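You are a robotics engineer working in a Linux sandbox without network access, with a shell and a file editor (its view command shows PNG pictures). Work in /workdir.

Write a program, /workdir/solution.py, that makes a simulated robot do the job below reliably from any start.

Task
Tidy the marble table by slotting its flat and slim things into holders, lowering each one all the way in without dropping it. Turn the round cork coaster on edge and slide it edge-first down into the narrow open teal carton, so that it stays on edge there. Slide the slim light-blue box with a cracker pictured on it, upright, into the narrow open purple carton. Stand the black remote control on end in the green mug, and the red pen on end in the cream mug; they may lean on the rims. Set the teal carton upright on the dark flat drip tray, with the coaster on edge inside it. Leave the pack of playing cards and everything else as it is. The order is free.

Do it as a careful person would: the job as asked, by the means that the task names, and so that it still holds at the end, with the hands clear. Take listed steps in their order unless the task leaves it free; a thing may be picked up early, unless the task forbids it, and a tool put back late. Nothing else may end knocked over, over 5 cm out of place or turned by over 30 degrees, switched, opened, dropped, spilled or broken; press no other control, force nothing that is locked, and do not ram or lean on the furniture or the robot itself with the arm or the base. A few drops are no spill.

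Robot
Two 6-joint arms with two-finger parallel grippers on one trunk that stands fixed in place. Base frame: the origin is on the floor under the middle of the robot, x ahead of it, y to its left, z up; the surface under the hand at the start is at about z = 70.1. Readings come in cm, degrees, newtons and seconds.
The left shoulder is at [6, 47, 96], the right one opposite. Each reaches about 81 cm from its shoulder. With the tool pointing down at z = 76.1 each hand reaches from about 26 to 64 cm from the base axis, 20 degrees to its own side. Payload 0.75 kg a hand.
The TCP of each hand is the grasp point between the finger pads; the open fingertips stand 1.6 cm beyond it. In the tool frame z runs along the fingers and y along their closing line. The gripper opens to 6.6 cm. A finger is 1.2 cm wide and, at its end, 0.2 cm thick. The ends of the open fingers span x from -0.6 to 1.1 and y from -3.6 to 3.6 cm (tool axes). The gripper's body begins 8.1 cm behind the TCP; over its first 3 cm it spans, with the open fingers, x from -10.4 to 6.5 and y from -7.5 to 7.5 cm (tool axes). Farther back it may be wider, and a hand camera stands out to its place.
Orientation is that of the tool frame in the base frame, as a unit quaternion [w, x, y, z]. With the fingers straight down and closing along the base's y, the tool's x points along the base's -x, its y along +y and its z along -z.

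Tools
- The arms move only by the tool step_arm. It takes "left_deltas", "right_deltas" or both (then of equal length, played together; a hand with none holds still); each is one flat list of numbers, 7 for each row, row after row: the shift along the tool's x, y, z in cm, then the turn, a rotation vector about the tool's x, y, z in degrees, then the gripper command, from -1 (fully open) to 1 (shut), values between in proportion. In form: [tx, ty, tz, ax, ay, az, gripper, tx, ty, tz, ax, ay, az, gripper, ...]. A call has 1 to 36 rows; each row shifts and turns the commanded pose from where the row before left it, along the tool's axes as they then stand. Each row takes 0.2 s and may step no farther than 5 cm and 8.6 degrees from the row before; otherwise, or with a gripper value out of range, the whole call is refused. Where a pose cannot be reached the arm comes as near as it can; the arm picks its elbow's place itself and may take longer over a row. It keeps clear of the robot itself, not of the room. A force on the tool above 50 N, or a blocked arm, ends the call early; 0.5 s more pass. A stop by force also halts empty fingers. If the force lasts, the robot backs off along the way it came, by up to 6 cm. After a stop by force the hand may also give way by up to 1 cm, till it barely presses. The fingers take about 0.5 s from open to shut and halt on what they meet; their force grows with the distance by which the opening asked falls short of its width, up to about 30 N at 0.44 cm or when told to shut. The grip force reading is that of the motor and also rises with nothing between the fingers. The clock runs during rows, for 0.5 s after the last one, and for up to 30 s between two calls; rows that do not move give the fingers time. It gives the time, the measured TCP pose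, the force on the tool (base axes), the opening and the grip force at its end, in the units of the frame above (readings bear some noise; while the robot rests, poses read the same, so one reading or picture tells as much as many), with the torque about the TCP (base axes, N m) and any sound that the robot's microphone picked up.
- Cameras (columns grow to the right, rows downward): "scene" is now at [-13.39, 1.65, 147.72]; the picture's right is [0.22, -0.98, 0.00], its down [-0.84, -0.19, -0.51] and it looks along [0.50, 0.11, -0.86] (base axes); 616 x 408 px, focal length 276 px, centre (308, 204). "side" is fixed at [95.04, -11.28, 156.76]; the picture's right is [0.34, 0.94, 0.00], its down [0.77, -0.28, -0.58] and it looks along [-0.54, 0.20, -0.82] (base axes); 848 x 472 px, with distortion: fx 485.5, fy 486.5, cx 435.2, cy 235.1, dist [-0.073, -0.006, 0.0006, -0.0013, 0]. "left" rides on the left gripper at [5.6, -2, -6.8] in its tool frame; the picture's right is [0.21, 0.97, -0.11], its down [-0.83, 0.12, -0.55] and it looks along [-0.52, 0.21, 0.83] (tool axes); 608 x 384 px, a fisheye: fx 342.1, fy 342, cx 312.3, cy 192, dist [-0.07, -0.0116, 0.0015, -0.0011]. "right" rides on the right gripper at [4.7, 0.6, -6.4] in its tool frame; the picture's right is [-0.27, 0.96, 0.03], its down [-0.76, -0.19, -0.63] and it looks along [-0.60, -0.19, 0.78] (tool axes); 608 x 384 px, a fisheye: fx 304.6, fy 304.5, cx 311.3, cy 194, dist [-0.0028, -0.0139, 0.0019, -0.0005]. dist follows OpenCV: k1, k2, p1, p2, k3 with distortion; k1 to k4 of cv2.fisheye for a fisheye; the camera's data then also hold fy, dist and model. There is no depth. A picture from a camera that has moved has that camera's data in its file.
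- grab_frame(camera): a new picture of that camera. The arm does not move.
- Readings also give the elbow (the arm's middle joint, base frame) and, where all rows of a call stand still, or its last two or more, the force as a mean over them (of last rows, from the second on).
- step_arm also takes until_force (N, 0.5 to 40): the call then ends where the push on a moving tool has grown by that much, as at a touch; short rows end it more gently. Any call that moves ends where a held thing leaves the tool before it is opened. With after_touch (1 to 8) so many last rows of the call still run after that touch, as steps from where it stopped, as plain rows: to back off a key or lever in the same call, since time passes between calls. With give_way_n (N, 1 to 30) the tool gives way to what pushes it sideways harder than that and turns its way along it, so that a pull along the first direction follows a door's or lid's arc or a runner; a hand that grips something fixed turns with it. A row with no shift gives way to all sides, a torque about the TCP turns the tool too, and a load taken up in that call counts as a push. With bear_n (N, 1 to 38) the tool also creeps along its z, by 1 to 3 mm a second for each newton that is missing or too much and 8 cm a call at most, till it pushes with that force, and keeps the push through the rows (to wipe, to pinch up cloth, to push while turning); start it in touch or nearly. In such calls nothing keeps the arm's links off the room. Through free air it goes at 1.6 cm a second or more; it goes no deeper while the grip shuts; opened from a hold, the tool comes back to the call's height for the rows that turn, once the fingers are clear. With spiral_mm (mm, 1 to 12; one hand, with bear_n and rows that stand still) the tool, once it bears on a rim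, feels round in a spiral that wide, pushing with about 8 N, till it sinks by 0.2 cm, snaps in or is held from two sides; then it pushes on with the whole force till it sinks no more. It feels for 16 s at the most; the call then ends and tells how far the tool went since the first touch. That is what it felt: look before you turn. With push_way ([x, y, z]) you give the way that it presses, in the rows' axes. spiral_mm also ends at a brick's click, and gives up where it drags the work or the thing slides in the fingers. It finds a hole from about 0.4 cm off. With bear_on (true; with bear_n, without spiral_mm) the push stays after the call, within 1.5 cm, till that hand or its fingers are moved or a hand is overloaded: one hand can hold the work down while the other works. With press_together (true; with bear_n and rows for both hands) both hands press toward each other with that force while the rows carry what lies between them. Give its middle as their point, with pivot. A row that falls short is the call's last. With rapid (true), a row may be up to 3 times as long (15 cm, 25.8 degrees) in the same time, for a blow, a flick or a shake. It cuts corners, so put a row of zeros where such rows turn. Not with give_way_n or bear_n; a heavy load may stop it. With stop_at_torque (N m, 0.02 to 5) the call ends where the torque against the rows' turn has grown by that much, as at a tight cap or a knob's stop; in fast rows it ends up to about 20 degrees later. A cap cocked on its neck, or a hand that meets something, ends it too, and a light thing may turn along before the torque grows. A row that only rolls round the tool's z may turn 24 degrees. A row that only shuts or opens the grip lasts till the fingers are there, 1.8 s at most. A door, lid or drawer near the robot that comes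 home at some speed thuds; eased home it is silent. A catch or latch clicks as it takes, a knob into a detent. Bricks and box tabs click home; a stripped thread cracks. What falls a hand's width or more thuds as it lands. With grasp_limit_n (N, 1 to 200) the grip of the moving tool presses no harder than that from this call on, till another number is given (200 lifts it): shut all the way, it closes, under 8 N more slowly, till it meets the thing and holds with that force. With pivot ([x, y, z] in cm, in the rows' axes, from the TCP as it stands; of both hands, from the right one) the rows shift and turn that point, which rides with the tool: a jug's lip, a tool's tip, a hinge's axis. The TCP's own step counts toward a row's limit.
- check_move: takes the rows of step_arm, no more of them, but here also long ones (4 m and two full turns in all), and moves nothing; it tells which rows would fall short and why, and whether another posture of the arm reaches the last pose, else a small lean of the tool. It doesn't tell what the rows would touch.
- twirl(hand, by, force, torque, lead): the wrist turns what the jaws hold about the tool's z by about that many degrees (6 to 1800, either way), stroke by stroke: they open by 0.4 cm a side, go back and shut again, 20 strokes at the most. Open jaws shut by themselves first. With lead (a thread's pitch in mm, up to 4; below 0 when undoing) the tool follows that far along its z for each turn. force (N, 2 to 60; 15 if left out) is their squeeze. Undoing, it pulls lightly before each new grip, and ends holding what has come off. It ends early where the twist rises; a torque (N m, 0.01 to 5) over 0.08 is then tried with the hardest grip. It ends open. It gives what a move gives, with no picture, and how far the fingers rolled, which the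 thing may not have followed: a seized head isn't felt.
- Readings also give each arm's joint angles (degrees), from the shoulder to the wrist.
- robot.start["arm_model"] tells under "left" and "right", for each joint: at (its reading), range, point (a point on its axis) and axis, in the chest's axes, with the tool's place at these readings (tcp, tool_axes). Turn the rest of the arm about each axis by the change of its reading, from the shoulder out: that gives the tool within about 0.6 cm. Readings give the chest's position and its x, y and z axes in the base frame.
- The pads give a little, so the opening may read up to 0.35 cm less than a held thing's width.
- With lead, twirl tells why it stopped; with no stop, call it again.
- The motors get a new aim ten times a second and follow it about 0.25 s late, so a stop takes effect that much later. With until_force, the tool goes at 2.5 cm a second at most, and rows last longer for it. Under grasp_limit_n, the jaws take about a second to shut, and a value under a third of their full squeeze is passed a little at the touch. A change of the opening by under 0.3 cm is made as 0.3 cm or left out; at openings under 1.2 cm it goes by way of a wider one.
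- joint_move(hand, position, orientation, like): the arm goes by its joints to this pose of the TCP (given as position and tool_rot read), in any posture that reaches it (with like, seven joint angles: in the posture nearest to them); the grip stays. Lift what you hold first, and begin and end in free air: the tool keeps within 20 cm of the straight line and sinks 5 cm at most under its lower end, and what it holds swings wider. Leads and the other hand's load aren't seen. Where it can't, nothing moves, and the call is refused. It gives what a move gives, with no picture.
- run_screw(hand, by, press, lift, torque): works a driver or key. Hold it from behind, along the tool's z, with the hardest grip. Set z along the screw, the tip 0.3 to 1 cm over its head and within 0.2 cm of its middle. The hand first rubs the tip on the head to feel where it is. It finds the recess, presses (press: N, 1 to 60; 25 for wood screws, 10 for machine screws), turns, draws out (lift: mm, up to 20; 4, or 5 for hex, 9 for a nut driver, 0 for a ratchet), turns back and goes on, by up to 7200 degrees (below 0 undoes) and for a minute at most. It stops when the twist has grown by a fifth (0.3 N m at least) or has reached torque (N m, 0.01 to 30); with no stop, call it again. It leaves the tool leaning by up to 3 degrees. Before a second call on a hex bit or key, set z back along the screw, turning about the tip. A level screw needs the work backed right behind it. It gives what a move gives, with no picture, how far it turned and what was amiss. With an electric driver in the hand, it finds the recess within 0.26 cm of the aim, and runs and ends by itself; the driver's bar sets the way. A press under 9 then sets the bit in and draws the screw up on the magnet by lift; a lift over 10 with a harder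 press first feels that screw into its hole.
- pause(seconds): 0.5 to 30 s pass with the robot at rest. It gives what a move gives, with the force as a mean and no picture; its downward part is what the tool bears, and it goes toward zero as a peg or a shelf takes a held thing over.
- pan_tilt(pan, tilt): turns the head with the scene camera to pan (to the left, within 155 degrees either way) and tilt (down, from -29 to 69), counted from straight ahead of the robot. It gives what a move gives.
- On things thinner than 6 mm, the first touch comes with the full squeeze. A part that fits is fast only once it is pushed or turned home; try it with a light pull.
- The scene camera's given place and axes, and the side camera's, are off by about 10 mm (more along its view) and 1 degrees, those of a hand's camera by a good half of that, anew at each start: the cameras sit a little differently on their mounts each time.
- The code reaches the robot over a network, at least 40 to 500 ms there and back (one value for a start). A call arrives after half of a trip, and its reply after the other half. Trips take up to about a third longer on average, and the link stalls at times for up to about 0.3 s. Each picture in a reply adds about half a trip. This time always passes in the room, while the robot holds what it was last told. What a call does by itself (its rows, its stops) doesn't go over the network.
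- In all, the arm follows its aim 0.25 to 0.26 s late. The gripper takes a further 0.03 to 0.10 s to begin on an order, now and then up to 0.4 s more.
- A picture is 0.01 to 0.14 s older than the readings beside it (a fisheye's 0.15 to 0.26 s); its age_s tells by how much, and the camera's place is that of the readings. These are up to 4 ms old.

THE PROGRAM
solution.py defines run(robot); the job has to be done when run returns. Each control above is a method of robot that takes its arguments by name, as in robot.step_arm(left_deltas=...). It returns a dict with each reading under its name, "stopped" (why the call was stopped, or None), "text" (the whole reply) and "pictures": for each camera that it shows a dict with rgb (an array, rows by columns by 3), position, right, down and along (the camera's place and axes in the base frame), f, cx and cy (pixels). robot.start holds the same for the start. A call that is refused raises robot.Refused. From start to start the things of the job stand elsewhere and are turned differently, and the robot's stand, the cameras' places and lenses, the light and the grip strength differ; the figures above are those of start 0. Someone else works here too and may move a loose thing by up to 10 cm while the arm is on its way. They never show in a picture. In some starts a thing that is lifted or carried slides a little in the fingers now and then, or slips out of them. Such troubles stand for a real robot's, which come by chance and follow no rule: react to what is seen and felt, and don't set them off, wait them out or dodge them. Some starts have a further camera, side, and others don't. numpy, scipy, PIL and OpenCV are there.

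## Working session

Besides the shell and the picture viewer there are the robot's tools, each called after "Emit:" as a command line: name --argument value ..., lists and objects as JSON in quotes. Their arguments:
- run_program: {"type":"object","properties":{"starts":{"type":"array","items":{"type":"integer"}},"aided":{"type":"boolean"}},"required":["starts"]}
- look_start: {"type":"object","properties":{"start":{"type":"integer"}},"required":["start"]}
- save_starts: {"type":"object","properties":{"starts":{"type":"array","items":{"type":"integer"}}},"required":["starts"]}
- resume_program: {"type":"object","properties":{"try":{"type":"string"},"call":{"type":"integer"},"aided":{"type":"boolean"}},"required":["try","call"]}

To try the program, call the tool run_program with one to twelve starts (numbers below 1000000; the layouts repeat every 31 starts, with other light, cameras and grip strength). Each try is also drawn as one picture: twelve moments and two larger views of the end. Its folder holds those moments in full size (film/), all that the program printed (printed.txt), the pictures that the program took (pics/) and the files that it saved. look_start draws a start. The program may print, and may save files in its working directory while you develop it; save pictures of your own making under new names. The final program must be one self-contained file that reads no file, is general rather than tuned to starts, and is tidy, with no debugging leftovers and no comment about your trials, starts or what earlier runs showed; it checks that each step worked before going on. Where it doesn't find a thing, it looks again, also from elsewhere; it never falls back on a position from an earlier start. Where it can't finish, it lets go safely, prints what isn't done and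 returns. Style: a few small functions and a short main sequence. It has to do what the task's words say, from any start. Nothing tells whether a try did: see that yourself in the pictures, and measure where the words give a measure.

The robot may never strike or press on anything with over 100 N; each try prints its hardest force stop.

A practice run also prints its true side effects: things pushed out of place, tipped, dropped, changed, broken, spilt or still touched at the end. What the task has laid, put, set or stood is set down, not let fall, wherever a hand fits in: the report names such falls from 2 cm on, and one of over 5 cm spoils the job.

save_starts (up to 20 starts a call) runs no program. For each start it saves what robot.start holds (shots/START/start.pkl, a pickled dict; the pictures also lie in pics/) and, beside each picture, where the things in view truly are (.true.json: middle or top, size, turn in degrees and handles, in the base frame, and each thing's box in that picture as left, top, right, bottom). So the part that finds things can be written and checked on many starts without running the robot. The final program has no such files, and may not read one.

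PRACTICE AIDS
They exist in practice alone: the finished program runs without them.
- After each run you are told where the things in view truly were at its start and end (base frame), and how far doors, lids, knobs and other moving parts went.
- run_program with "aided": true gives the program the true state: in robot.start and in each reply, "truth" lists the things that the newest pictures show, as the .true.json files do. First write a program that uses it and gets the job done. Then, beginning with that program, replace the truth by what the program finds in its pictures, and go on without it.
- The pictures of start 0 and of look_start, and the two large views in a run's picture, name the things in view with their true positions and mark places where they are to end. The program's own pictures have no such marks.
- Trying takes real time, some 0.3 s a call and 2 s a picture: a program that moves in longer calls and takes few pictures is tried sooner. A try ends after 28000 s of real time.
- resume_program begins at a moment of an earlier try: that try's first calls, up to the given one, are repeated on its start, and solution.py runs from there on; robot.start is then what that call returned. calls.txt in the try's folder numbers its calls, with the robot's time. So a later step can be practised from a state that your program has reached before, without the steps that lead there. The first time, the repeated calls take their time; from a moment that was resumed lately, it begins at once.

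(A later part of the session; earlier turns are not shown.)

View /workdir/out/a.png

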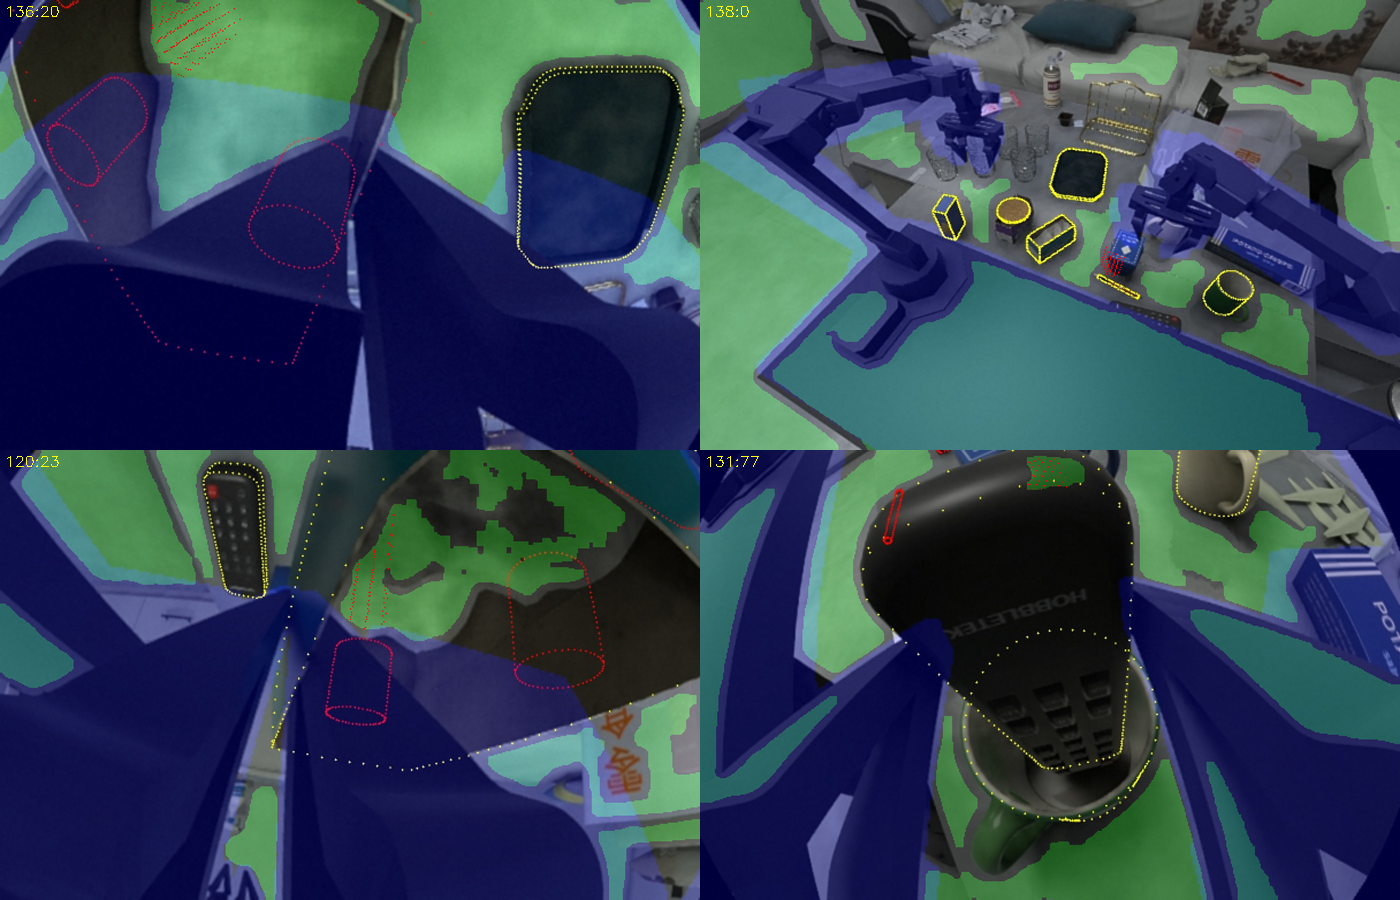

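```bash
cd /workdir && wc -l src/*.py && cat src/d_world.py
```

```text
  119 src/a_geometry.py
  155 src/b_shapes.py
  172 src/c_view.py
  490 src/d_world.py
  105 src/e_room.py
  217 src/f_arm.py
  232 src/g_plan.py
  358 src/h_jobs.py
 1848 total
# ---------------------------------------------------------------- what is where

TABLE_HEIGHT = 70.5
CARTON_HEIGHT, MUG_HEIGHT = 7.5, 9.5
GRIP_PLANE = turn(X, 90)
PADS = block([0.3], [-0.5, 0.5, 1.5], [0])
UNPLACED = np.array([4, 4, 0.03, 0.2, 0.2, 25])
UNSEATED = np.array([4, 4, 0.4, 0.5, 0.5, 25])
IN_GRIP = np.array([0.3, 0.3, 0.08, 1.5, 1.5, 3.0])
SLID = np.array([0.6, 0.6, 0.08, 2.5, 2.5, 6.0])
IN_HOLDER = np.array([0.3, 0.3, 0.4, 3.0, 3.0, 5.0])
SIZE_SPREAD = {"coaster": 0.03, "cracker box": 0.03, "purple carton": 0.03, "teal carton": 0.03,
               "tray": 0.04}
# The shares of its outline that must be found, and of its surface that must be in view,
# for a thing to count as found in a new place.
PROOF = {"coaster": (0.55, 0.4), "green mug": (0.5, 0.4), "cracker box": (0.74, 0.5),
         "purple carton": (0.35, 0.2), "teal carton": (0.5, 0.4),
         "cream mug": (0.42, 0.5), "remote": (0.8, 0.6), "pen": (0.55, 0.5), "tray": (0.7, 0.45)}
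CELLS = np.moveaxis(np.mgrid[-2:90, -95:96, -2:34], 0, -1).astype(np.float32)
FLAT = [COLOUR_INDEX[colour] for colour in ("slate", "black", "red")]
ANY_BACKDROP = 999.0
HOLDER = {"teal carton": "tray", "coaster": "teal carton", "cracker box": "purple carton",
          "remote": "green mug", "pen": "cream mug"}
RESTS = {"coaster": [shift(z=CARTON_HEIGHT)]}


class Belief:
    """A Gaussian estimate of named groups of numbers."""

    def __init__(self, spreads):
        ends = np.cumsum([len(spread) for spread in spreads.values()])
        self.slots = {name: np.arange(end - len(spreads[name]), end)
                      for name, end in zip(spreads, ends)}
        self.mean = np.zeros(ends[-1])
        self.cov = np.diag(np.concatenate(list(spreads.values()))**2)

    def loosen(self, name, spread):
        self.cov[self.slots[name], self.slots[name]] += np.square(spread)

    def fade(self, name, spread, keep=0.0):
        """Forget a group, or all but a share of it."""
        slot = self.slots[name]
        self.mean[slot] *= keep
        self.cov[slot] *= keep
        self.cov[:, slot] *= keep
        self.loosen(name, np.multiply(spread, np.sqrt(1 - keep**2)))


class Fit:
    """The belief as it would be after matching one body's outline in a picture.

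    pose_of gives the body's pose in the camera's axes for a state; the search begins at start."""

    def __init__(self, belief, groups, pose_of, view, shape, cover, start, reach=8):
        self.mean, self.cov, self.pose = belief.mean, belief.cov, start
        self.support = self.surprise = self.match = self.share = self.area = 0.0
        slots = np.concatenate([belief.slots[group] for group in groups])
        for span in (reach, (reach + 2) // 2, max(3, reach // 4)):
            edges = find_edges(view, shape, self.pose, cover, span)
            if edges is None or np.count_nonzero(edges[3]) < 4:
                self.support = 0.0
                return
            self.settle(belief, slots, pose_of, view, shape, edges, span)
        self.match, self.share, self.area = likeness(view, shape, self.pose, cover)

    def settle(self, belief, slots, pose_of, view, shape, edges, span):
        """An iterated Kalman update in which stray edges lose their weight."""
        points, pixels, normals, weights = edges

        def misses(poses):
            return ((pixels - view.project(place(poses, points))) * normals).sum(-1)

        noise = np.hypot(0.7, shape.rough * view.focal[0] / norm(place(self.pose, points), axis=1))
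        miss, identity = misses(self.pose), np.eye(len(self.mean))
        here = misses(pose_of(self.mean))
        varied = np.array([pose_of(self.mean + 1e-3 * identity[slot]) for slot in slots])
        slope = np.zeros((len(points), len(self.mean)))
        slope[:, slots] = (here - misses(varied)).T / 1e-3
        for width in np.linspace(span, span / 4, 3):
            trust = weights / noise**2 / (1 + miss**2 / (noise**2 + width**2))**2
            trust *= min(1.0, 14 / weights.sum())
            gain = inv(identity + (slope.T * trust) @ slope @ belief.cov)
            pull = gain @ (slope.T * trust) @ (here + slope @ (self.mean - belief.mean))
            self.mean = belief.mean + belief.cov @ pull
            self.pose = pose_of(self.mean)
            miss = here = misses(self.pose)
        self.cov = (belief.cov @ gain + gain.T @ belief.cov) / 2
        self.surprise = pull @ belief.cov @ pull
        self.support = np.sum((weights > 0) & (np.abs(miss) < 1.7 * noise)) / (len(miss) + 6)

    def merit(self):
        """The share of the outline that was found, less something for wrong colours within it.
        Within a nearly whole outline they count for less, since they may be mere gloss."""
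        wrong = max(0.2 - self.match / max(self.share, 0.01), 0)
        return self.support - wrong * np.interp(self.support, [0.55, 0.8], [0.4, 0.1])

    def holds(self, support, share):
        return self.merit() > support and self.share > share and self.surprise < 40 * self.support**2


def slid(poses, middle, moves):
    """Poses moved in their parent's x-y plane and turned about their middles."""
    centre = place(poses, middle)[..., 0, :]
    x, y, angle = np.moveaxis(moves, -1, 0)
    return (shift(centre[..., X] + x, centre[..., Y] + y) @ turn(Z, angle)
            @ shift(-centre[..., X], -centre[..., Y]) @ poses)


def rate(view, shape, poses, cover):
    """How much of the picture each of many poses explains."""
    rated = [likeness(view, shape, poses[i:i + 400], cover) for i in range(0, len(poses), 400)]
    match, _, area = np.concatenate(rated, axis=1)
    return match * area


def best_matches(view, shape, parent, seeds, cover):
    """Slide and turn seed poses in the parent's plane until the colours agree; gives the best
    pose at each of up to three places."""
    random, found = np.random.default_rng(0), []
    if len(seeds):
        seeds = seeds[np.argsort(-rate(view, shape, parent @ seeds, cover))]
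    while len(seeds) and len(found) < 3:
        near = norm(seeds[:, :3, 3] - seeds[0, :3, 3], axis=1) < 10
        best, seeds = seeds[near][:8], seeds[~near]
        for spread in (1.5, 0.9, 0.5, 0.25, 0.12):
            moves = spread * random.normal(size=(12, len(best), 3)) * [1, 1, 12 * any(shape.headings)]
            tried = np.r_[best, slid(best, shape.middle, moves).reshape(-1, 4, 4)]
            rating = rate(view, shape, parent @ tried, cover)
            best = tried[np.argsort(-rating)[:8]]
        found.append((rating.max(), best[0]))
    return [pose for rating, pose in sorted(found, key=lambda pair: -pair[0]) if rating > 0]


def best_slide(view, shape, parent, start, cover):
    """Swing and shift a held thing between the pads until the colours agree."""
    x, y, angle = block(np.arange(-2, 2.1, 0.5), np.arange(-2, 2.1, 0.5), range(-60, 61, 3)).T
    tried = shift(x, y) @ turn(Z, angle) @ start
    gripped = (shape.gap(place(inv(tried), PADS)).min(1) < 0.3) & (np.hypot(x, y) < 2.1)
    rating = rate(view, shape, parent @ tried[gripped], cover)
    effort = (np.hypot(x, y) / 2 + np.abs(angle) / 60)[gripped]
    return tried[gripped][np.argsort(0.12 * effort * np.abs(rating) - rating)[:1]]


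def best_lean(view, shape, parent, start, cover, holder):
    """Tip and shift a thing within the walls of its holder until the colours agree."""
    random, best, pivot = np.random.default_rng(0), start[None], shift(*holder.middle)
    outline = shape.edges[0][::len(shape.edges[0]) // 60]
    for spread, count in ((1.6, 2400), (0.8, 800), (0.4, 400), (0.2, 200)):
        x, y, z, a, b, c = spread * random.normal(size=(6, count)) * random.random(count)
        moves = shift(x, y, z / 3) @ turn(X, 20 * a) @ turn(Y, 20 * b) @ turn(Z, 20 * c)
        tried = pivot @ moves @ inv(pivot) @ best[np.arange(count) % len(best)]
        points = place(tried, outline)
        within = (holder.gap(points) < 0) | (points[..., Z] > holder.size[Z]) | (points[..., Z] < 0.5)
        tried = np.r_[best, tried[within.all(1)]]
        best = tried[np.argsort(-rate(view, shape, parent @ tried, cover))[:8]]
    return best[0]


class World:
    """Where the things are and how the arms and cameras are off, refined with every picture."""

    PLAY = [0.15, 0.2, 0.2, 0.35, 0.35, 0.4]

    def __init__(self, robot):
        self.robot, self.reply = robot, robot.start
        spreads = {"table": [1.0], "scene": [1.0, 1.0, 1.3, 0.9, 0.9, 0.7]}
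        for side in SHOULDER:
            spreads[side] = [0.35, 0.35, 0.65, 0.35, 0.35, 0.35]
            spreads[side, "joints"] = [0.5, 0.6, 0.6, 2.5, 2.5, 2.5]
            spreads[side, "base"] = [0.6, 0.6, 0.6, 0.5, 0.5, 0.5]
            spreads[side, "play"] = self.PLAY
        for name in SHAPES:
            spreads[name], spreads[name, "size"] = UNPLACED, [SIZE_SPREAD.get(name, 0.012)]
        self.belief = Belief(spreads)
        self.mount = {side: inv(read_pose(self.reply, side))
                      @ stated_pose(self.reply["pictures"][side]) for side in SHOULDER}
        self.pictured_at = {side: read_joints(self.reply, side) for side in SHOULDER}
        self.known, self.held, self.inside, self.views = {}, {}, {}, {}
        self.lost, self.doubted, self.vain_searches = set(), set(), Counter()
        self.missed = {name: [] for name in SHAPES}
        self.clutter = (CELLS[..., X] > 20) & (CELLS[..., Z] > 1) & (CELLS[..., Z] < 12)

    # Poses by the present estimate, or by the given state.

    def value(self, group, state=None):
        return (self.belief.mean if state is None else state)[self.belief.slots[group]]

    def table(self, state=None):
        return TABLE_HEIGHT + self.value("table", state)[0]

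    def arm_base(self, side, state=None):
        middle = shift(40, 0, TABLE_HEIGHT)
        return middle @ nudge(self.value((side, "base"), state)) @ inv(middle)

    def joint_error(self, side, state=None):
        return self.value((side, "joints"), state) + self.value((side, "play"), state)

    def tool(self, side, state=None, q=None):
        """Where the tool truly is at the joint readings q (the latest, if left out)."""
        q = read_joints(self.reply, side) if q is None else q
        return self.arm_base(side, state) @ tool_pose(side, q + self.joint_error(side, state))

    def joints(self, side, poses):
        """The joint readings at which the tool truly has these poses."""
        return joints_for(side, inv(self.arm_base(side)) @ poses) - self.joint_error(side)

    def lens(self, side, state=None):
        return self.mount[side] @ nudge(self.value(side, state))

    def camera(self, view, state=None):
        if view.camera in SHOULDER:
            return self.tool(view.camera, state) @ self.lens(view.camera, state)
        return view.stated @ nudge(self.value("scene", state))

    def parent(self, name, state=None):
        """The frame in whose x-y plane a thing can slide: the pads', a holder's or the table's."""
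        if name in self.held:
            return self.tool(self.held[name], state) @ GRIP_PLANE
        if name in self.inside:
            return self.pose(self.inside[name], state)
        return shift(z=self.table(state))

    def pose(self, name, state=None):
        step, start = self.value(name, state), self.known[name]
        pose = nudge(step) @ start
        if name not in self.held:
            pose[:3, 3] = start[:3, 3] + step[:3]
        return self.parent(name, state) @ pose

    def size(self, name, state=None):
        return 1 + self.value((name, "size"), state)[0]

    def body(self, name, state=None):
        """The pose with the thing's size worked in."""
        return self.pose(name, state) @ np.diag([self.size(name, state)] * 3 + [1])

    def middle(self, name):
        return place(self.body(name), SHAPES[name].middle)[0]

    def put(self, name, pose, spread, keeper=None):
        """Note that a thing now has this pose: in the named hand or holder, or by itself."""
        self.held.pop(name, None)
        self.inside.pop(name, None)
        if keeper:
            (self.held if keeper in SHOULDER else self.inside)[name] = keeper
        self.known[name] = inv(self.parent(name)) @ pose
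        self.belief.fade(name, spread)

    def lose(self, name, pose):
        """Note that a thing's place is no longer known; this pose is the best guess."""
        self.put(name, pose, UNSEATED)
        self.lost.add(name)

    def missing(self, name):
        return name not in self.known or name in self.lost

    def is_sunk(self, name):
        """Whether a thing reaches well into its holder."""
        corners = place(inv(self.body(HOLDER[name])) @ self.body(name), SHAPES[name].corners)
        return (SHAPES[HOLDER[name]].gap(corners + [0, 0, 2.5]) < 0).any()

    def loose(self):
        """The things that are neither in a hand nor in a holder."""
        return set(SHAPES) - set(self.held) - set(self.inside)

    def hand_parts(self, side):
        tool, width = self.tool(side), self.reply[f"{side}_width"]
        return [(shape, tool) for shape in PALM] + [
            (shapes[sign], tool @ shift(y=sign * width / 2))
            for shapes in (FINGERS, KNUCKLES) for sign in (-1, 1)]

    def load(self, side):
        return [(SHAPES[name], self.body(name)) for name in self.held if self.held[name] == side]

    def arm_parts(self, side):
        q, shoulder = read_joints(self.reply, side), shift(*SHOULDER[side])
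        return [(FOOT, shoulder), (ARM, shoulder @ turn(Z, q[0]) @ turn(Y, q[1])),
                (ARM, links(side, q)[0]), *self.hand_parts(side)]

    def robot_parts(self):
        return [(PLATFORM, np.eye(4)), *self.arm_parts("left"), *self.arm_parts("right")]

    # Taking in a picture.

    def look(self, camera):
        """Take a picture and update all that it shows; gives the names of the things seen."""
        picture = self.robot.grab_frame(camera=camera)["pictures"][camera]
        view = self.views[camera] = View(camera, picture)
        self.let_time_pass()
        if camera in SHOULDER and self.reply[f"{camera}_width"] > 6.4:
            self.find_fingers(view)
        depths = {name: self.depth(name, view) for name in self.known if name not in self.lost}
        depths["robot"], seen = self.cover(view, self.robot_parts()), set()
        for name in sorted(SHAPES, key=lambda name: -self.plainness(name, view, depths)):
            cover = self.hiding(name, view, depths)
            if self.track(name, view, cover):
                seen.add(name)
                self.lost.discard(name)
                depths[name] = self.depth(name, view)
            elif (name in self.loose() & set(depths) and not self.unsure(camera)
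                  and is_bare(view, depths[name], cover) and self.fit(name, view, cover).support < 0.3):
                self.lost.add(name)
                del depths[name]
        self.drop_doubles(view, depths)
        if seen and not self.unsure(camera):
            self.carve(view, depths, seen & self.loose())
        return seen - self.lost

    def drop_doubles(self, view, depths):
        """Of two things that are taken to be in one place, only the likelier one is there."""
        for pair in combinations(sorted(self.loose() & set(depths) - {"tray"}), 2):
            if norm(self.middle(pair[0]) - self.middle(pair[1])) < 2.5:
                self.lost.add(min(pair, key=lambda name: likeness(
                    view, SHAPES[name], self.in_view(name, view), depths["robot"])[0]))

    def depth(self, name, view, open_top=False):
        return depth_map(view, SHAPES[name], self.in_view(name, view), open_top)

    def hiding(self, name, view, depths):
        """The depth of all that may hide a thing. Anything may lie behind one that is in a hand
        or a holder, it shows through its holder's opening, and black does not show on black."""
        others = {other: depth for other, depth in depths.items() if other != name}
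        if name in self.loose():
            return np.min(list(others.values()), axis=0)
        if name == "remote":
            others["robot"] = np.where(np.isinf(others["robot"]), np.inf, 0)
        if HOLDER[name] in others:
            others[HOLDER[name]] = self.depth(HOLDER[name], view, open_top=True)
        return np.min(list(others.values()), axis=0).clip(max=ANY_BACKDROP)

    def cover(self, view, parts):
        """The depth beyond which these parts, and the rim of the lens, hide the view."""
        back = inv(self.camera(view))
        depths = [depth_map(view, shape, back @ pose) for shape, pose in parts]
        return np.minimum(grey_erosion(np.min(depths, axis=0), 5), view.blind)

    def carve(self, view, depths, seen):
        """Whatever stands on the table besides the known things is not where the marble or a flat
        thing shows through."""
        flat = [depths[name] for name in seen & {"tray", "remote", "pen"}]
        clear = view.bare[::2, ::2] | np.isfinite(flat).any(0) & (view.colours[::2, ::2, FLAT].max(-1) > 0.5)
        clear &= np.isinf(depths["robot"])
        points = CELLS[self.clutter] + [0, 0, self.table()]
        row, column, inside = view.pixels(place(inv(self.camera(view)), points))
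        free = inside & clear[row // 2, column // 2]
        for name in seen:
            plan = place(inv(self.body(name)), points) * [1, 1, 0] + SHAPES[name].middle * [0, 0, 1]
            free |= SHAPES[name].gap(plan) < (1.3 if "mug" in name else 2.3)
        self.clutter[self.clutter] = ~free

    def let_time_pass(self):
        for side, before in self.pictured_at.items():
            self.pictured_at[side] = q = read_joints(self.reply, side)
            self.belief.fade((side, "play"), self.PLAY, np.exp(-np.sqrt(norm(q - before) / 30)))
        for name in self.known:
            self.belief.loosen(name, IN_GRIP / 4 if name in self.held else [0.03, 0.03, 0, 0, 0, 0.3])

    def in_view(self, name, view, state=None):
        return inv(self.camera(view, state)) @ self.body(name, state)

    def fit(self, name, view, cover, start=None):
        """Match a thing's outline, beginning where it is expected or at the pose start."""
        start = self.in_view(name, view) if start is None else start
        groups = ["table", view.camera, name, (name, "size")]
        groups += [self.inside[name]] if name in self.inside else []
        groups += product({view.camera, self.held.get(name)} & set(SHOULDER),
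                          ("joints", "base", "play"))
        reach = 0.7 * view.focal[0] / norm(place(start, SHAPES[name].middle))
        return Fit(self.belief, groups, lambda state: self.in_view(name, view, state), view,
                   SHAPES[name], cover, start, int(np.clip(reach, 4, 18)))

    def fit_anew(self, name, view, cover, pose):
        """Match a thing's outline as if it had been moved to this pose in its parent's frame."""
        moved = copy(self)
        moved.known, moved.belief = {**self.known, name: pose}, deepcopy(self.belief)
        moved.belief.fade(name, SLID if name in self.held else IN_HOLDER if name in self.inside
                          else UNSEATED if name in self.known or pose[Z, 3] > 5 else UNPLACED)
        return moved.fit(name, view, cover)

    def accept(self, fit):
        self.belief.mean, self.belief.cov = fit.mean, fit.cov

    def find_fingers(self, view):
        """Tell how the camera sits on the hand from where it sees the open fingers."""
        side, clear = view.camera, np.full(view.blind.shape, np.inf)
        unsure = self.belief.cov.diagonal()[self.belief.slots[side][X]] > 0.05
        for sign, shape in FINGERS.items():
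            def pose_of(state, y=sign * self.reply[f"{side}_width"] / 2):
                return inv(self.lens(side, state)) @ shift(y=y)
            fit = Fit(self.belief, [side], pose_of, view, shape, clear, pose_of(None),
                      36 if unsure else 6)
            if fit.support > 0.5 and fit.surprise < 25:
                self.accept(fit)

    def unsure(self, camera):
        """Whether nothing has told yet which way this camera truly looks."""
        if camera not in SHOULDER:
            return False
        return self.belief.cov.diagonal()[self.belief.slots[camera, "joints"]].max() > 2.0**2

    def plainness(self, name, view, depths):
        """How well a thing shows where it is expected; the plainest are matched first."""
        if name not in depths or self.unsure(view.camera):
            return 0
        fit = self.fit(name, view, self.hiding(name, view, depths))
        return fit.merit() if fit.holds(0.5, 0.2) else 0

    def track(self, name, view, cover):
        """Match a thing where it is expected, unless it shows clearly better somewhere else.
        One that has been sought in vain has to be seen from near by."""
        if self.vain_searches[name] and view.camera == "scene":
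            return False
        support, share = PROOF[name] if name in self.loose() else (0.5, 0.15)
        options, standard = [], 0
        if name in self.known and not self.unsure(view.camera):
            fit = self.fit(name, view, cover)
            standard = fit.merit()
            if fit.holds(0.7 * support, 0.1):
                options.append((standard, fit, self.known[name]))
        for pose in self.search(name, view, cover) if standard < 0.7 else []:
            if name in self.known and not options:
                start = self.in_view(name, view) @ inv(self.pose(name)) @ self.parent(name) @ pose
                fit = self.fit(name, view, cover, start)
                if fit.holds(0.8 * support, share / 2):
                    options.append((fit.merit(), fit, self.known[name]))
            fit = self.fit_anew(name, view, cover, pose)
            TRACE(self, name, view, fit, (support, share), pose, standard)
            if (fit.holds(self.eased(support, name, pose), share)
                    and self.may_be_at(name, view, cover, fit.pose)):
                options.append((fit.merit() - 0.2, fit, pose))
        if options:
            _, fit, self.known[name] = max(options, key=lambda option: option[0])
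            self.accept(fit)
        return bool(options)

    def eased(self, support, name, pose):
        """Less proof will do near a thing's old place, and the longer it has been searched for."""
        moved = norm((pose - self.known[name])[:3, 3]) if name in self.known else np.inf
        if name in self.lost and moved < 11:
            support *= 0.8
        return min(support, 0.65 if moved < 4 else 1) * 0.93**self.vain_searches[name]

    def may_be_at(self, name, view, cover, pose):
        """A thing whose place is known does not count as moved just for being half hidden."""
        if self.missing(name) or name not in self.loose():
            return True
        shape = SHAPES[name]
        return has_moved(view, shape, self.depth(name, view) < cover, depth_map(view, shape, pose) < cover)

    def search(self, name, view, cover):
        """Poses in its parent's frame in which a thing agrees with the picture's colours."""
        shape, size = SHAPES[name], np.diag([self.size(name)] * 3 + [1])
        parent = inv(self.camera(view)) @ self.parent(name)
        if name in self.held and (self.held[name] == view.camera or self.is_sunk(name)):
            return []
        if name in self.held:
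            start = inv(self.parent(name)) @ self.body(name)
            return list(best_slide(view, shape, parent, start, cover) @ inv(size))
        if name in self.inside:
            holder = SHAPES[self.inside[name]]
            if self.inside[name] in self.lost or not view.pixels(place(parent, holder.middle))[2][0]:
                return []
            return [best_lean(view, shape, parent, self.known[name] @ size, cover, holder) @ inv(size)]
        seed_sets = [self.seeds(name, view, cover)]
        seed_sets += [np.array(8 * [self.known[name]])] if name in self.known else []
        return [pose @ inv(size) for seeds in seed_sets
                for pose in best_matches(view, shape, parent, seeds @ size, cover)]

    def seeds(self, name, view, cover):
        """Poses in the parent's frame from which to begin a search."""
        shape = SHAPES[name]
        eye = inv(self.parent(name)) @ self.camera(view)
        coloured = view.colours[::2, ::2, shape.main_colour] > 0.5
        rays, seeds = view.rays[coloured] @ eye[:3, :3].T, []
        for rest in RESTS.get(name, [np.eye(4)]):
            middle = place(rest, shape.middle)[0]
            reach = (eye[Z, 3] - middle[Z]) / np.maximum(-rays[:, Z], 1e-3)
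            spots = eye[:2, 3] + reach[:, None] * rays[:, :2]
            near = ((reach < cover[coloured] + 2) & (rays[:, Z] < -0.35) & (spots[:, X] > 15)
                    & (spots[:, X] < 76) & (np.abs(spots[:, Y]) < 90))
            if name in self.known and not (name in self.lost and self.vain_searches[name]):
                near &= norm(spots - self.middle(name)[:2], axis=1) < 16
            pitch = np.clip(shape.size[:2].min() / 2.5, 0.6, 4)
            spots = np.unique(np.rint(spots[near] / pitch), axis=0) * pitch - middle[:2]
            moves = [(x, y, angle) for x, y in spots[::1 + len(spots) // 120]
                     for angle in shape.headings]
            seeds += list(slid(rest, shape.middle, np.array(moves))) if moves else []
        return np.reshape(seeds, (-1, 4, 4))
```

```bash
cd /workdir && cat dev/bare.py dev/g13.py dev/lib.py dev/ed.py dev/build.sh
```

```text
exec(open('/workdir/dev/lib.py').read())
ims=[];lab=[]
for a in sys.argv[1:]:
    run,I=a.split(':')
    for i in map(int,I.split(',')):
        w,cam=at(run,i);p=w.robot.cur['pictures'][cam];c0=w.clutter.copy();seen=w.look(cam);v=w.views[cam]
        im=cv2.imread(f'runs/{run}/o{i:03d}.jpg');k=im.shape[1]/v.size[0];im=cv2.resize(im,tuple(v.size)).astype(float);im[...,1]+=60*v.bare
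        im[...,0]+=60*cv2.resize(np.isfinite(w.cover(v,w.robot_parts())).astype(np.float32),tuple(v.size))
        im=im.clip(0,255).astype(np.uint8)
        c=[t for t in layout(int(run[9:])) if t['name']=='pack of cards'][0]['centre'][:2]
        P=CELLS[c0&~w.clutter&(norm(CELLS[...,:2]-c,axis=-1)<3)]+[0,0,w.table()]
        if len(P):
            r,cc,_=v.pixels(place(inv(w.camera(v)),P));im[r,cc]=(0,0,255)
        ims.append(im);lab.append(run[9:]+':'+str(i))
mont(ims,2,700,450,labels=lab)
# how much of the blue mug / cards / glasses is left in the clutter map
exec(open('/workdir/dev/lib.py').read())
import os,re
def share(bits,c,r,z0,z1):
    cl=np.unpackbits(bits)[:CELLS[...,0].size].reshape(CELLS.shape[:3])>0
    m=(norm(CELLS[...,:2]-c,axis=-1)<r)&(CELLS[...,2]>=z0)&(CELLS[...,2]<=z1);return cl[m].mean()
for d in sorted(sum((glob.glob('/workdir/runs/'+p) for p in sys.argv[1].split(',')),[])):
    F=sorted(glob.glob(d+'/l[0-9]*.pkl'))
    if not F: continue
    th=layout(int(re.findall(r'start(\d+)',d)[0]));c=[t for t in th if t['name']=='pack of cards'][0]['centre'][:2]
    gl={tuple(t['centre'][:2]) for t in th if t['name']=='embossed glass'}
    if len(sys.argv)>2:
        last=2
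        for f in F:
            s=share(pickle.loads(pickle.load(open(f,'rb'))[2])['bits'],c,3,3,10)
            if s<last-0.03: print(os.path.basename(f),round(s,2));last=s
    b=pickle.loads(pickle.load(open(F[-1],'rb'))[2])['bits']
    print(os.path.basename(d),'cards %.2f'%share(b,c,3,3,10),'glasses',sorted(round(float(share(b,g,3,3,9)),1) for g in gl)[:6])
import sys,pickle,glob,json,time; sys.path.insert(0,'/workdir/dev')
from mont import mont
for f in sorted(glob.glob('/workdir/src/*.py')): exec(compile(open(f).read(),f,'exec'))
exec(open('/workdir/dev/truth.py').read())
def layout(s):
    from summ import truth
    th=[]
    for k in [s]*(s<40)+[s%31,s%31+31]:
        if k<40: th=list(truth(k).values())+th
    return th
class Fake:
    def __init__(s,start): s.start=start; s.cur=start
    def grab_frame(s,camera): return s.cur
def load_world(path):
    d=pickle.load(open(path,'rb'));w=World(Fake(pickle.load(open('/workdir/shots/0/start.pkl','rb'))))
    w.belief.mean=d.pop('mean');w.belief.cov=d.pop('cov');w.__dict__.update(d);return w
def heightmap(w,things=()):
    h=np.minimum(((Room(w).doubtful<0)*CELLS[...,2]).max(-1),11);im=cv2.applyColorMap((h*22).astype(np.uint8),cv2.COLORMAP_VIRIDIS);im=cv2.resize(im[::-1,::-1],None,fx=4,fy=4,interpolation=0)
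    px=lambda p:(int((95-p[1])*4+2),int((89-p[0])*4+2))
    for n in w.known:
        for p in place(w.body(n),SHAPES[n].edges[0][::3]): cv2.circle(im,px(p),0,(255,255,255))
    for t in things:
        if t['name']=='embossed glass': cv2.circle(im,px(t['centre']),16,(0,0,255))
        if t['name']=='mug' and 'centre' in t: d=turn(Z,t['yaw'])[:3,0];cv2.line(im,px(t['centre']+2*d),px(t['centre']+5.9*d),(0,0,255))
    return im

def replay(d,n=None):
    st,L=pickle.load(open(d+'/log.pkl','rb'));f=Fake(st);w=World(f)
    for c,r,l in L[:n]: f.cur=r;w.reply=l;w.look(c)
    return w
def true_world(s):
    st=pickle.load(open(f'shots/{s}/start.pkl','rb'));th=layout(s);TP=true_poses(th);w=World(Fake(st))
    tops=[t['top'] for t in th if t['name']=='mug' and 'top' in t];c=[t for t in th if t['name']=='pack of cards'][0]
    z=TP['purple carton'][0][2,3]
    if 'green mug' not in TP:
        ms=tops+[np.array(t['centre'])-1.8*turn(Z,t['yaw'])[:3,0] for t in th if t['name']=='mug' and 'centre' in t]
        ms=sorted([m for m in ms if norm(np.subtract(m,c['centre'])[:2])>4],key=lambda m:m[0]+m[1]);TP['green mug']=(shift(*ms[0][:2],z),1);TP['cream mug']=(shift(*ms[-1][:2],z),1)
    w.belief.mean[w.belief.slots['table']]=z-TABLE_HEIGHT
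    for n,(P,k) in TP.items():
        P=P.copy();P[2,3]=z+(7.5 if n=='coaster' else 0);w.put(n,P,UNPLACED);w.belief.mean[w.belief.slots[n,'size']]=k-1
    w.clutter[:]=False
    for t in th:
        if 'centre' not in t or 'yaw' not in t: continue
        L=place(inv(shift(*t['centre'][:2],0)@turn(Z,t['yaw'])),CELLS.reshape(-1,3)).reshape(CELLS.shape);x,y,h=np.moveaxis(L,-1,0)
        if t['name']=='embossed glass': w.clutter|=(np.hypot(x,y)<5)&(h<11.5)
        if t['name']=='mug':
            w.clutter|=(x>2.5)&(x<6.5)&(abs(y)<1.5)&(h<9)
            if norm(np.subtract(t['centre'],c['centre'])[:2])<5: w.clutter|=(np.hypot(x+1.8,y)<4.7)&(h<11.5)
        if t['name'] in('pack of cards','crisp box'): w.clutter|=(abs(x)<t['size'][0]/2+.7)&(abs(y)<t['size'][1]/2+.7)&(h<(11.5 if 'pack' in t['name'] else 7))
    return w
def NOTE(*a): pass
def at(run,i):
    "world just before picture i, and that picture's camera"
    d0=glob.glob(f'/workdir/runs/{run}')[0]
    cam,p,st,tr=pickle.load(open(f'{d0}/l{i:03d}.pkl','rb'));p['rgb']=cv2.imdecode(p['rgb'],1)
    f=Fake(pickle.load(open('/workdir/shots/0/start.pkl','rb')));w=World(f);d=pickle.loads(st)
    w.belief.mean=d.pop('mean');w.belief.cov=d.pop('cov');w.clutter=np.unpackbits(d.pop('bits'))[:w.clutter.size].reshape(w.clutter.shape)>0;w.__dict__.update(d)
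    f.cur={'pictures':{cam:p},'truth':tr};return w,cam
def sub(f,a,b):
    f=[g for g in __import__('glob').glob('/workdir/src/*.py') if g.split('/')[-1].startswith(f)][0] if len(f)==1 else f
    s=open(f).read();assert s.count(a)==1,(f,a,s.count(a));open(f,'w').write(s.replace(a,b))
def between(f,a,b,new):
    f=[g for g in __import__('glob').glob('/workdir/src/*.py') if g.split('/')[-1].startswith(f)][0] if len(f)==1 else f
    s=open(f).read();assert s.count(a)==1,(f,a,s.count(a));i=s.index(a);j=s.index(b,i+1) if b else len(s);open(f,'w').write(s[:i]+new+s[j:])
#!/bin/bash
cd /workdir
if [ $# -eq 0 ]; then cat src/*.py | grep -vE '^\s+(TRACE|NOTE)\(' > solution.py; else cat src/*.py "$@" > solution.py; fi
python3 -c "import ast;ast.parse(open('solution.py').read())"; wc -l solution.py
```

```bash
cd /workdir && cat src/c_view.py src/e_room.py
```

```text
# ---------------------------------------------------------------- pictures

def ramp(value, low, high, softness):
    """1 between low and high, falling off softly to 0 outside."""
    return np.clip(0.5 + np.minimum(value - low, high - value) / softness, 0, 1)


def surroundings(light):
    """The brightness of the background, with dark things closed over."""
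    small = cv2.resize(light, None, fx=0.125, fy=0.125, interpolation=cv2.INTER_AREA)
    closed = cv2.morphologyEx(small, cv2.MORPH_CLOSE, np.ones((11, 11), np.uint8))
    return cv2.resize(cv2.GaussianBlur(closed, (0, 0), 1), light.shape[::-1])


def bare_marble(log, saturation, light):
    """Where the picture is grey, light and smooth; the embossed glasses are not smooth."""
    grain = np.abs(log - cv2.GaussianBlur(log, (0, 0), 2))
    grain = cv2.medianBlur(np.clip(2000 * grain, 0, 255).astype(np.uint8), 15)
    grey = grey_erosion(saturation < 0.13, 11) & (saturation < 0.09) & (light > 0.4)
    smooth = grain < 5 + 2 * np.percentile(grain[grey] if grey.any() else 0, 30)
    cores = cv2.erode((grey & smooth).astype(np.uint8), np.ones((9, 9)))
    _, patches, stats, _ = cv2.connectedComponentsWithStats(cores)
    return cv2.dilate(cores * (stats[patches, cv2.CC_STAT_AREA] > 400), np.ones((7, 7))) > 0


def stated_pose(picture):
    pose = shift(*picture["position"])
    axes = np.array([picture["right"], picture["down"], picture["along"]]).T
    pose[:3, :3] = Rotation.from_matrix(axes).as_matrix()
    return pose


class View:
    """One picture: its lens, its stated pose and how much each pixel has of each colour."""

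    def __init__(self, camera, picture):
        self.camera = camera
        self.focal = np.array([picture["f"], picture.get("fy", picture["f"])])
        self.centre = np.array([picture["cx"], picture["cy"]]) - 0.5
        self.fisheye = np.r_[1, picture["dist"]][::-1] if camera in SHOULDER else None
        self.stated = stated_pose(picture)
        rgb = cv2.GaussianBlur(picture["rgb"].astype(np.float32), (0, 0), 0.8)
        self.size = np.array(rgb.shape[1::-1])
        self.rays = self.coarse_rays()
        self.blind = np.where(self.rays[..., Z] < np.cos(np.radians(62)), 0, np.inf)
        rgb /= self.marble(rgb[::2, ::2])
        self.log = np.log(rgb + 0.08)
        a, b = self.log[..., 0] - self.log[..., 1], self.log[..., 2] - self.log[..., 1]
        hue, saturation, light = np.degrees(np.arctan2(b, a)), np.hypot(a, b), rgb.mean(2)
        light /= np.clip(surroundings(light), 0.85, 1.7)
        self.colours = np.stack([
            ramp(np.abs(wrap(hue - (h0 + h1) / 2)), -99, (h1 - h0) / 2, 8)
            * ramp(saturation, s0, s1, 0.06) * ramp(light, l0, l1, 0.12)
            for h0, h1, s0, s1, l0, l1 in COLOURS.values()], axis=-1)
        self.bare = bare_marble(self.log.mean(2), saturation, light)

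    def project(self, points):
        """Pixels of points given in the camera's axes."""
        radius = np.hypot(points[..., X], points[..., Y]) + 1e-9
        bent = self.bend(np.minimum(np.arctan2(radius, points[..., Z]), 1.4))
        return points[..., :2] * (bent / radius)[..., None] * self.focal + self.centre

    def bend(self, angle):
        if self.fisheye is None:
            return np.tan(angle)
        return angle * np.polyval(self.fisheye, angle**2)

    def coarse_rays(self):
        """Lines of sight of every second pixel, in the camera's axes."""
        grid = np.stack(np.meshgrid(*(np.arange(0, n, 2) for n in self.size)), axis=-1)
        flat = (grid - self.centre) / self.focal
        angles = np.linspace(0, 1.4, 200)
        angle = np.interp(norm(flat, axis=-1), self.bend(angles), angles)[..., None]
        return np.concatenate([unit(flat) * np.sin(angle), np.cos(angle)], -1).astype(np.float32)

    def marble(self, rgb):
        """The colour of the table top: the commonest bright, greyish one below the horizon."""
        light = rgb.mean(2)
        greyish = (np.ptp(rgb, axis=2) < 0.5 * light) & (light > 55) & (light < 200)
        rays = self.rays @ self.stated[:3, :3].T
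        reach = (self.stated[Z, 3] - TABLE_HEIGHT) / np.maximum(-rays[..., Z], 1e-3)
        ahead = self.stated[X, 3] + reach * rays[..., X]
        on_table = greyish & (ahead > 20) & (ahead < 80)
        return np.median(rgb[on_table if on_table.sum() > 500 else light >= np.median(light)], 0)

    def pixels(self, points):
        """Row and column of points in the camera's axes, and whether they are in the picture."""
        uv = np.rint(self.project(points)).astype(int)
        inside = ((uv >= 2) & (uv < self.size - 2)).all(-1)
        uv = np.clip(uv, 0, self.size - 1)
        return uv[..., 1], uv[..., 0], inside


def depth_map(view, shape, pose, open_top=False):
    """Distance to a body along every second pixel's line of sight; pose is in the camera's axes."""
    middle = place(pose, shape.middle)[0]
    cone = 1 - (0.55 * norm(shape.size) / norm(middle))**2
    near = view.rays @ unit(middle) > (np.sqrt(cone) if cone > 0 else -1)
    depth, back = np.full(near.shape, np.inf, np.float32), inv(pose)
    depth[near] = shape.hit(back[:3, 3], view.rays[near] @ back[:3, :3].T, open_top)
    return depth


def is_bare(view, depth, cover):
    """Whether the picture shows bare table where the body of this depth map should be."""
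    expected = depth < cover
    enough = expected.sum() > max(15, 0.3 * np.isfinite(depth).sum())
    return enough and view.bare[::2, ::2][expected].mean() > 0.6


def has_moved(view, shape, before, after):
    """Whether a body's colour shows beyond the pixels that it had before, or the table in them."""
    colours = view.colours[::2, ::2]
    gained = colours[after & ~before, shape.main_colour].sum()
    vacated = colours[before & ~after, COLOUR_INDEX["marble"]].sum()
    return gained + vacated > 0.12 * after.sum()


def likeness(view, shape, poses, cover):
    """For poses in the camera's axes: the share of the body that shows its colours less the share
    that does not, the share in view, and the area that faces the camera.

    cover is the depth of whatever may hide the body."""
    painted = shape.colours >= 0
    points, colours = place(poses, shape.points[painted]), shape.colours[painted]
    distance = norm(points, axis=-1)
    normals = shape.normals[painted] @ np.swapaxes(poses[..., :3, :3], -1, -2)
    area = np.maximum(-(normals * points).sum(-1), 0) / distance**3
    row, column, inside = view.pixels(points)
    share = area / (area.sum(-1, keepdims=True) + 1e-9)
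    share *= inside & (cover[row // 2, column // 2] > distance - 0.4)
    match = (share * (2 * view.colours[row, column, colours] - 1)).sum(-1)
    if len(shape.halo):
        halo = place(poses, shape.halo)
        row, column, inside = view.pixels(halo)
        bare = inside & np.isinf(cover[row // 2, column // 2])
        match -= (bare * (1 - view.colours[row, column, COLOUR_INDEX["marble"]])).mean(-1)
    return match, share.sum(-1), (area * distance**2).sum(-1)


def find_edges(view, shape, pose, cover, reach):
    """Look for the body's outline within reach pixels of where the pose puts it.

    Gives the points of the body, the pixels found for them, the normals there and weights."""
    points, ways, own, other, colours, border = shape.edges
    sight = unit(points - inv(pose)[:3, 3])
    seen = place(pose, points)
    row, column, inside = view.pixels(seen)
    use = (((own * sight).sum(1) < -shape.sliver) & (border | ((other * sight).sum(1) > 0))
           & (colours >= 0) & inside & (cover[row // 2, column // 2] > norm(seen, axis=1) - 0.4))
    if use.sum() < 4:
        return None
    pixels = view.project(seen[use])
    along = unit(view.project(place(pose, points[use] + 0.02 * ways[use])) - pixels)
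    normals = along[:, ::-1] * [-1, 1]
    steps = np.arange(-reach - 5, reach + 6)
    lines = (pixels[:, None] + steps[:, None] * normals[:, None]).astype(np.float32)
    log = cv2.remap(view.log, lines, None, cv2.INTER_LINEAR, borderMode=cv2.BORDER_REPLICATE)
    column, row = np.moveaxis(np.clip(np.rint(lines).astype(int), 0, view.size - 1), -1, 0)
    colour = view.colours[row, column, colours[use, None]]
    contrast = norm(np.gradient(log, axis=1), axis=-1)
    ending = cv2.filter2D(colour, -1, np.array([[1, 1, 1, 0.5, 0, -0.5, -1, -1, -1]]) / 3.5)
    merit = np.clip(ending, 0, 1) * contrast / (contrast + 0.03)
    merit *= (contrast >= np.roll(contrast, 1, 1)) & (contrast >= np.roll(contrast, -1, 1))
    best = (merit * np.exp(-0.5 * (steps / reach)**2))[:, 5:-5].argmax(1) + 5
    each = np.arange(len(best))
    before, peak, after = (contrast[each, best + k] for k in (-1, 0, 1))
    offset = steps[best] + np.clip((after - before) / (4 * peak - 2 * before - 2 * after + 1e-9), -1, 1)
    weight = merit[each, best]
    return points[use], pixels + offset[:, None] * normals, normals, weight * (weight > 0.15)


# ---------------------------------------------------------------- room to move

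ARMS_APART = 21.0


def lattice(xs, ys, zs, pitch):
    """Points that fill a box."""
    return block(*(np.linspace(a, b, int(np.ceil(abs(b - a) / pitch)) + 1) for a, b in (xs, ys, zs)))


def hand_points(opening):
    """Points on the fingers, their rail, the wrist, the motor and the camera, in the tool's axes."""
    sections = [(1.6, -0.3, 0.8, 0.2), (-0.7, -1.3, 1.4, 1.2), (-3, -2.3, 2.0, 2.1),
                (-5, -2.6, 2.7, 2.6)]
    fingers = [block([x0, x1], [-opening / 2 - thickness, opening / 2 + thickness], [z])
               for z, x0, x1, thickness in sections]
    return np.vstack([*fingers, lattice([-1.9, 1.9], [-7.5, 7.5], [-8.1, -10.5], 3.8),
                      lattice([-3.2, 3.2], [-3.2, 3.2], [-8.1, -22.5], 7.2),
                      lattice([-11, -6], [-2.3, 2.3], [-9.0, -13.6], 5),
                      block([6.4], [-2.3, 2.3], [-6.6, -9.5])])


def squeeze(room, least, ample):
    """A cost that is 0 with ample room, rises to 1 at the least room and is endless below."""
    return np.where(room < least, np.inf, np.clip((ample - room) / (ample - least), 0, 1)**2)


def strain(q):
    """The cost of postures: near joint limits, or with the camera bracket near the forearm."""
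    q = np.nan_to_num(q)
    bracket = np.maximum(104 - q[..., 4], 140 - np.abs(q[..., 5]))
    return squeeze(np.minimum(joint_room(q), bracket), 0, 12) + squeeze(q[..., 4], 8, 30)


def overhang(points, margin=1.8):
    """How far points must go forward before they can rise past the robot's platform."""
    below = points[points[:, Z] < PLATFORM.corners[:, Z].max()]
    level = below * [1, 1, 0] + PLATFORM.middle * [0, 0, 1]
    return np.max(margin - below[PLATFORM.gap(level) < margin, X] + PLATFORM_EDGE, initial=0)


def skeleton(side, q):
    """Points along the forearm and the hand."""
    elbow, wrist, tool = (link[..., :3, 3] for link in links(side, q))
    return np.concatenate([np.linspace(elbow, wrist, 5, axis=-2), np.linspace(wrist, tool, 4, axis=-2)], -2)


class Room:
    """How far each place is from what is known to be solid, and from what may be so."""

    def __init__(self, world, *without):
        self.world, self.floor = world, np.array([0, 0, world.table()])
        nodes = CELLS + self.floor
        solid = PLATFORM.gap(nodes)
        for name in set(world.known) - set(world.held) - world.lost - set(without):
            near = np.abs(nodes - world.middle(name)).max(-1) < SHAPES[name].size.max() / 2 + 6
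            gap = SHAPES[name].gap(place(inv(world.body(name)), nodes[near]))
            solid[near] = np.minimum(solid[near], gap)
        overhung = np.minimum.accumulate(solid[..., ::-1], axis=-1)[..., ::-1]
        self.solid = np.minimum(overhung, CELLS[..., Z] + 0.4)
        taken = gaussian_filter(world.clutter.astype(np.float32), 0.9) > 0.38
        taken |= (CELLS[..., X] > 83) & (CELLS[..., Z] < 28)
        self.doubtful = distance_transform_edt(~taken) - distance_transform_edt(taken)

    def gap(self, field, points):
        index = np.moveaxis(points - self.floor - CELLS[0, 0, 0], -1, 0)
        return map_coordinates(field, index, order=1, mode="nearest")

    def in_sight(self, points, eyes):
        """For each eye and point, whether nothing stands between them."""
        rays, field = unit(eyes[:, None] - points), np.minimum(self.solid, self.doubtful)
        return np.all([self.gap(field, points + far * rays) > 0 for far in range(4, 17, 3)], axis=0)

    def clearance(self, side, q):
        """The clearance of the hand and of what it holds, in each of the postures q."""
        world = self.world
        points = [hand_points(world.reply[f"{side}_width"])]
        points += [place(inv(world.tool(side)) @ body, shape.edges[0][::4])
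                   for shape, body in world.load(side)]
        points = place(world.tool(side, q=q), np.vstack(points))
        other = skeleton(OTHER[side], read_joints(world.reply, OTHER[side]))
        apart = norm(skeleton(side, q)[..., None, :] - other, axis=-1).min((-1, -2)) - ARMS_APART
        return np.minimum(self.gap(np.minimum(self.solid, self.doubtful), points).min(-1), apart)

    def crowding(self, points, allowance=0.0):
        """The cost of having each set of points where it is."""
        solid, doubtful = ((self.gap(field, points) + allowance).min(-1)
                           for field in (self.solid, self.doubtful))
        return 2 * squeeze(solid, 0.7, 2.3) + np.maximum(2 - doubtful, 0)**2

    def cost(self, side, tools, opening, back, rise):
        """The cost of tool poses that are left by backing off or by rising."""
        tools = np.array([tools, tools @ shift(z=-back), shift(z=rise) @ tools])
        q = self.world.joints(side, tools)
        cost = np.where(np.ptp(q, axis=0).max(-1) < 70, strain(q).max(0), np.inf)
        points, able = hand_points(opening), np.flatnonzero(np.isfinite(cost))
        fingertips = 0.42 * np.maximum(points[:, Z] + 3.5, 0)
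        for some in np.array_split(able, len(able) // 2000 + 1):
            placed = place(tools.reshape(3, -1, 4, 4)[:2 if back else 1, some], points)
            as_read = place(tool_pose(side, q[0].reshape(-1, 6)[some]), points)
            cost.flat[some] += self.crowding(placed, fingertips).max(0)
            cost.flat[some] += 6 * np.maximum(0.8 - PLATFORM.gap(as_read).min(-1), 0)
        return cost
```

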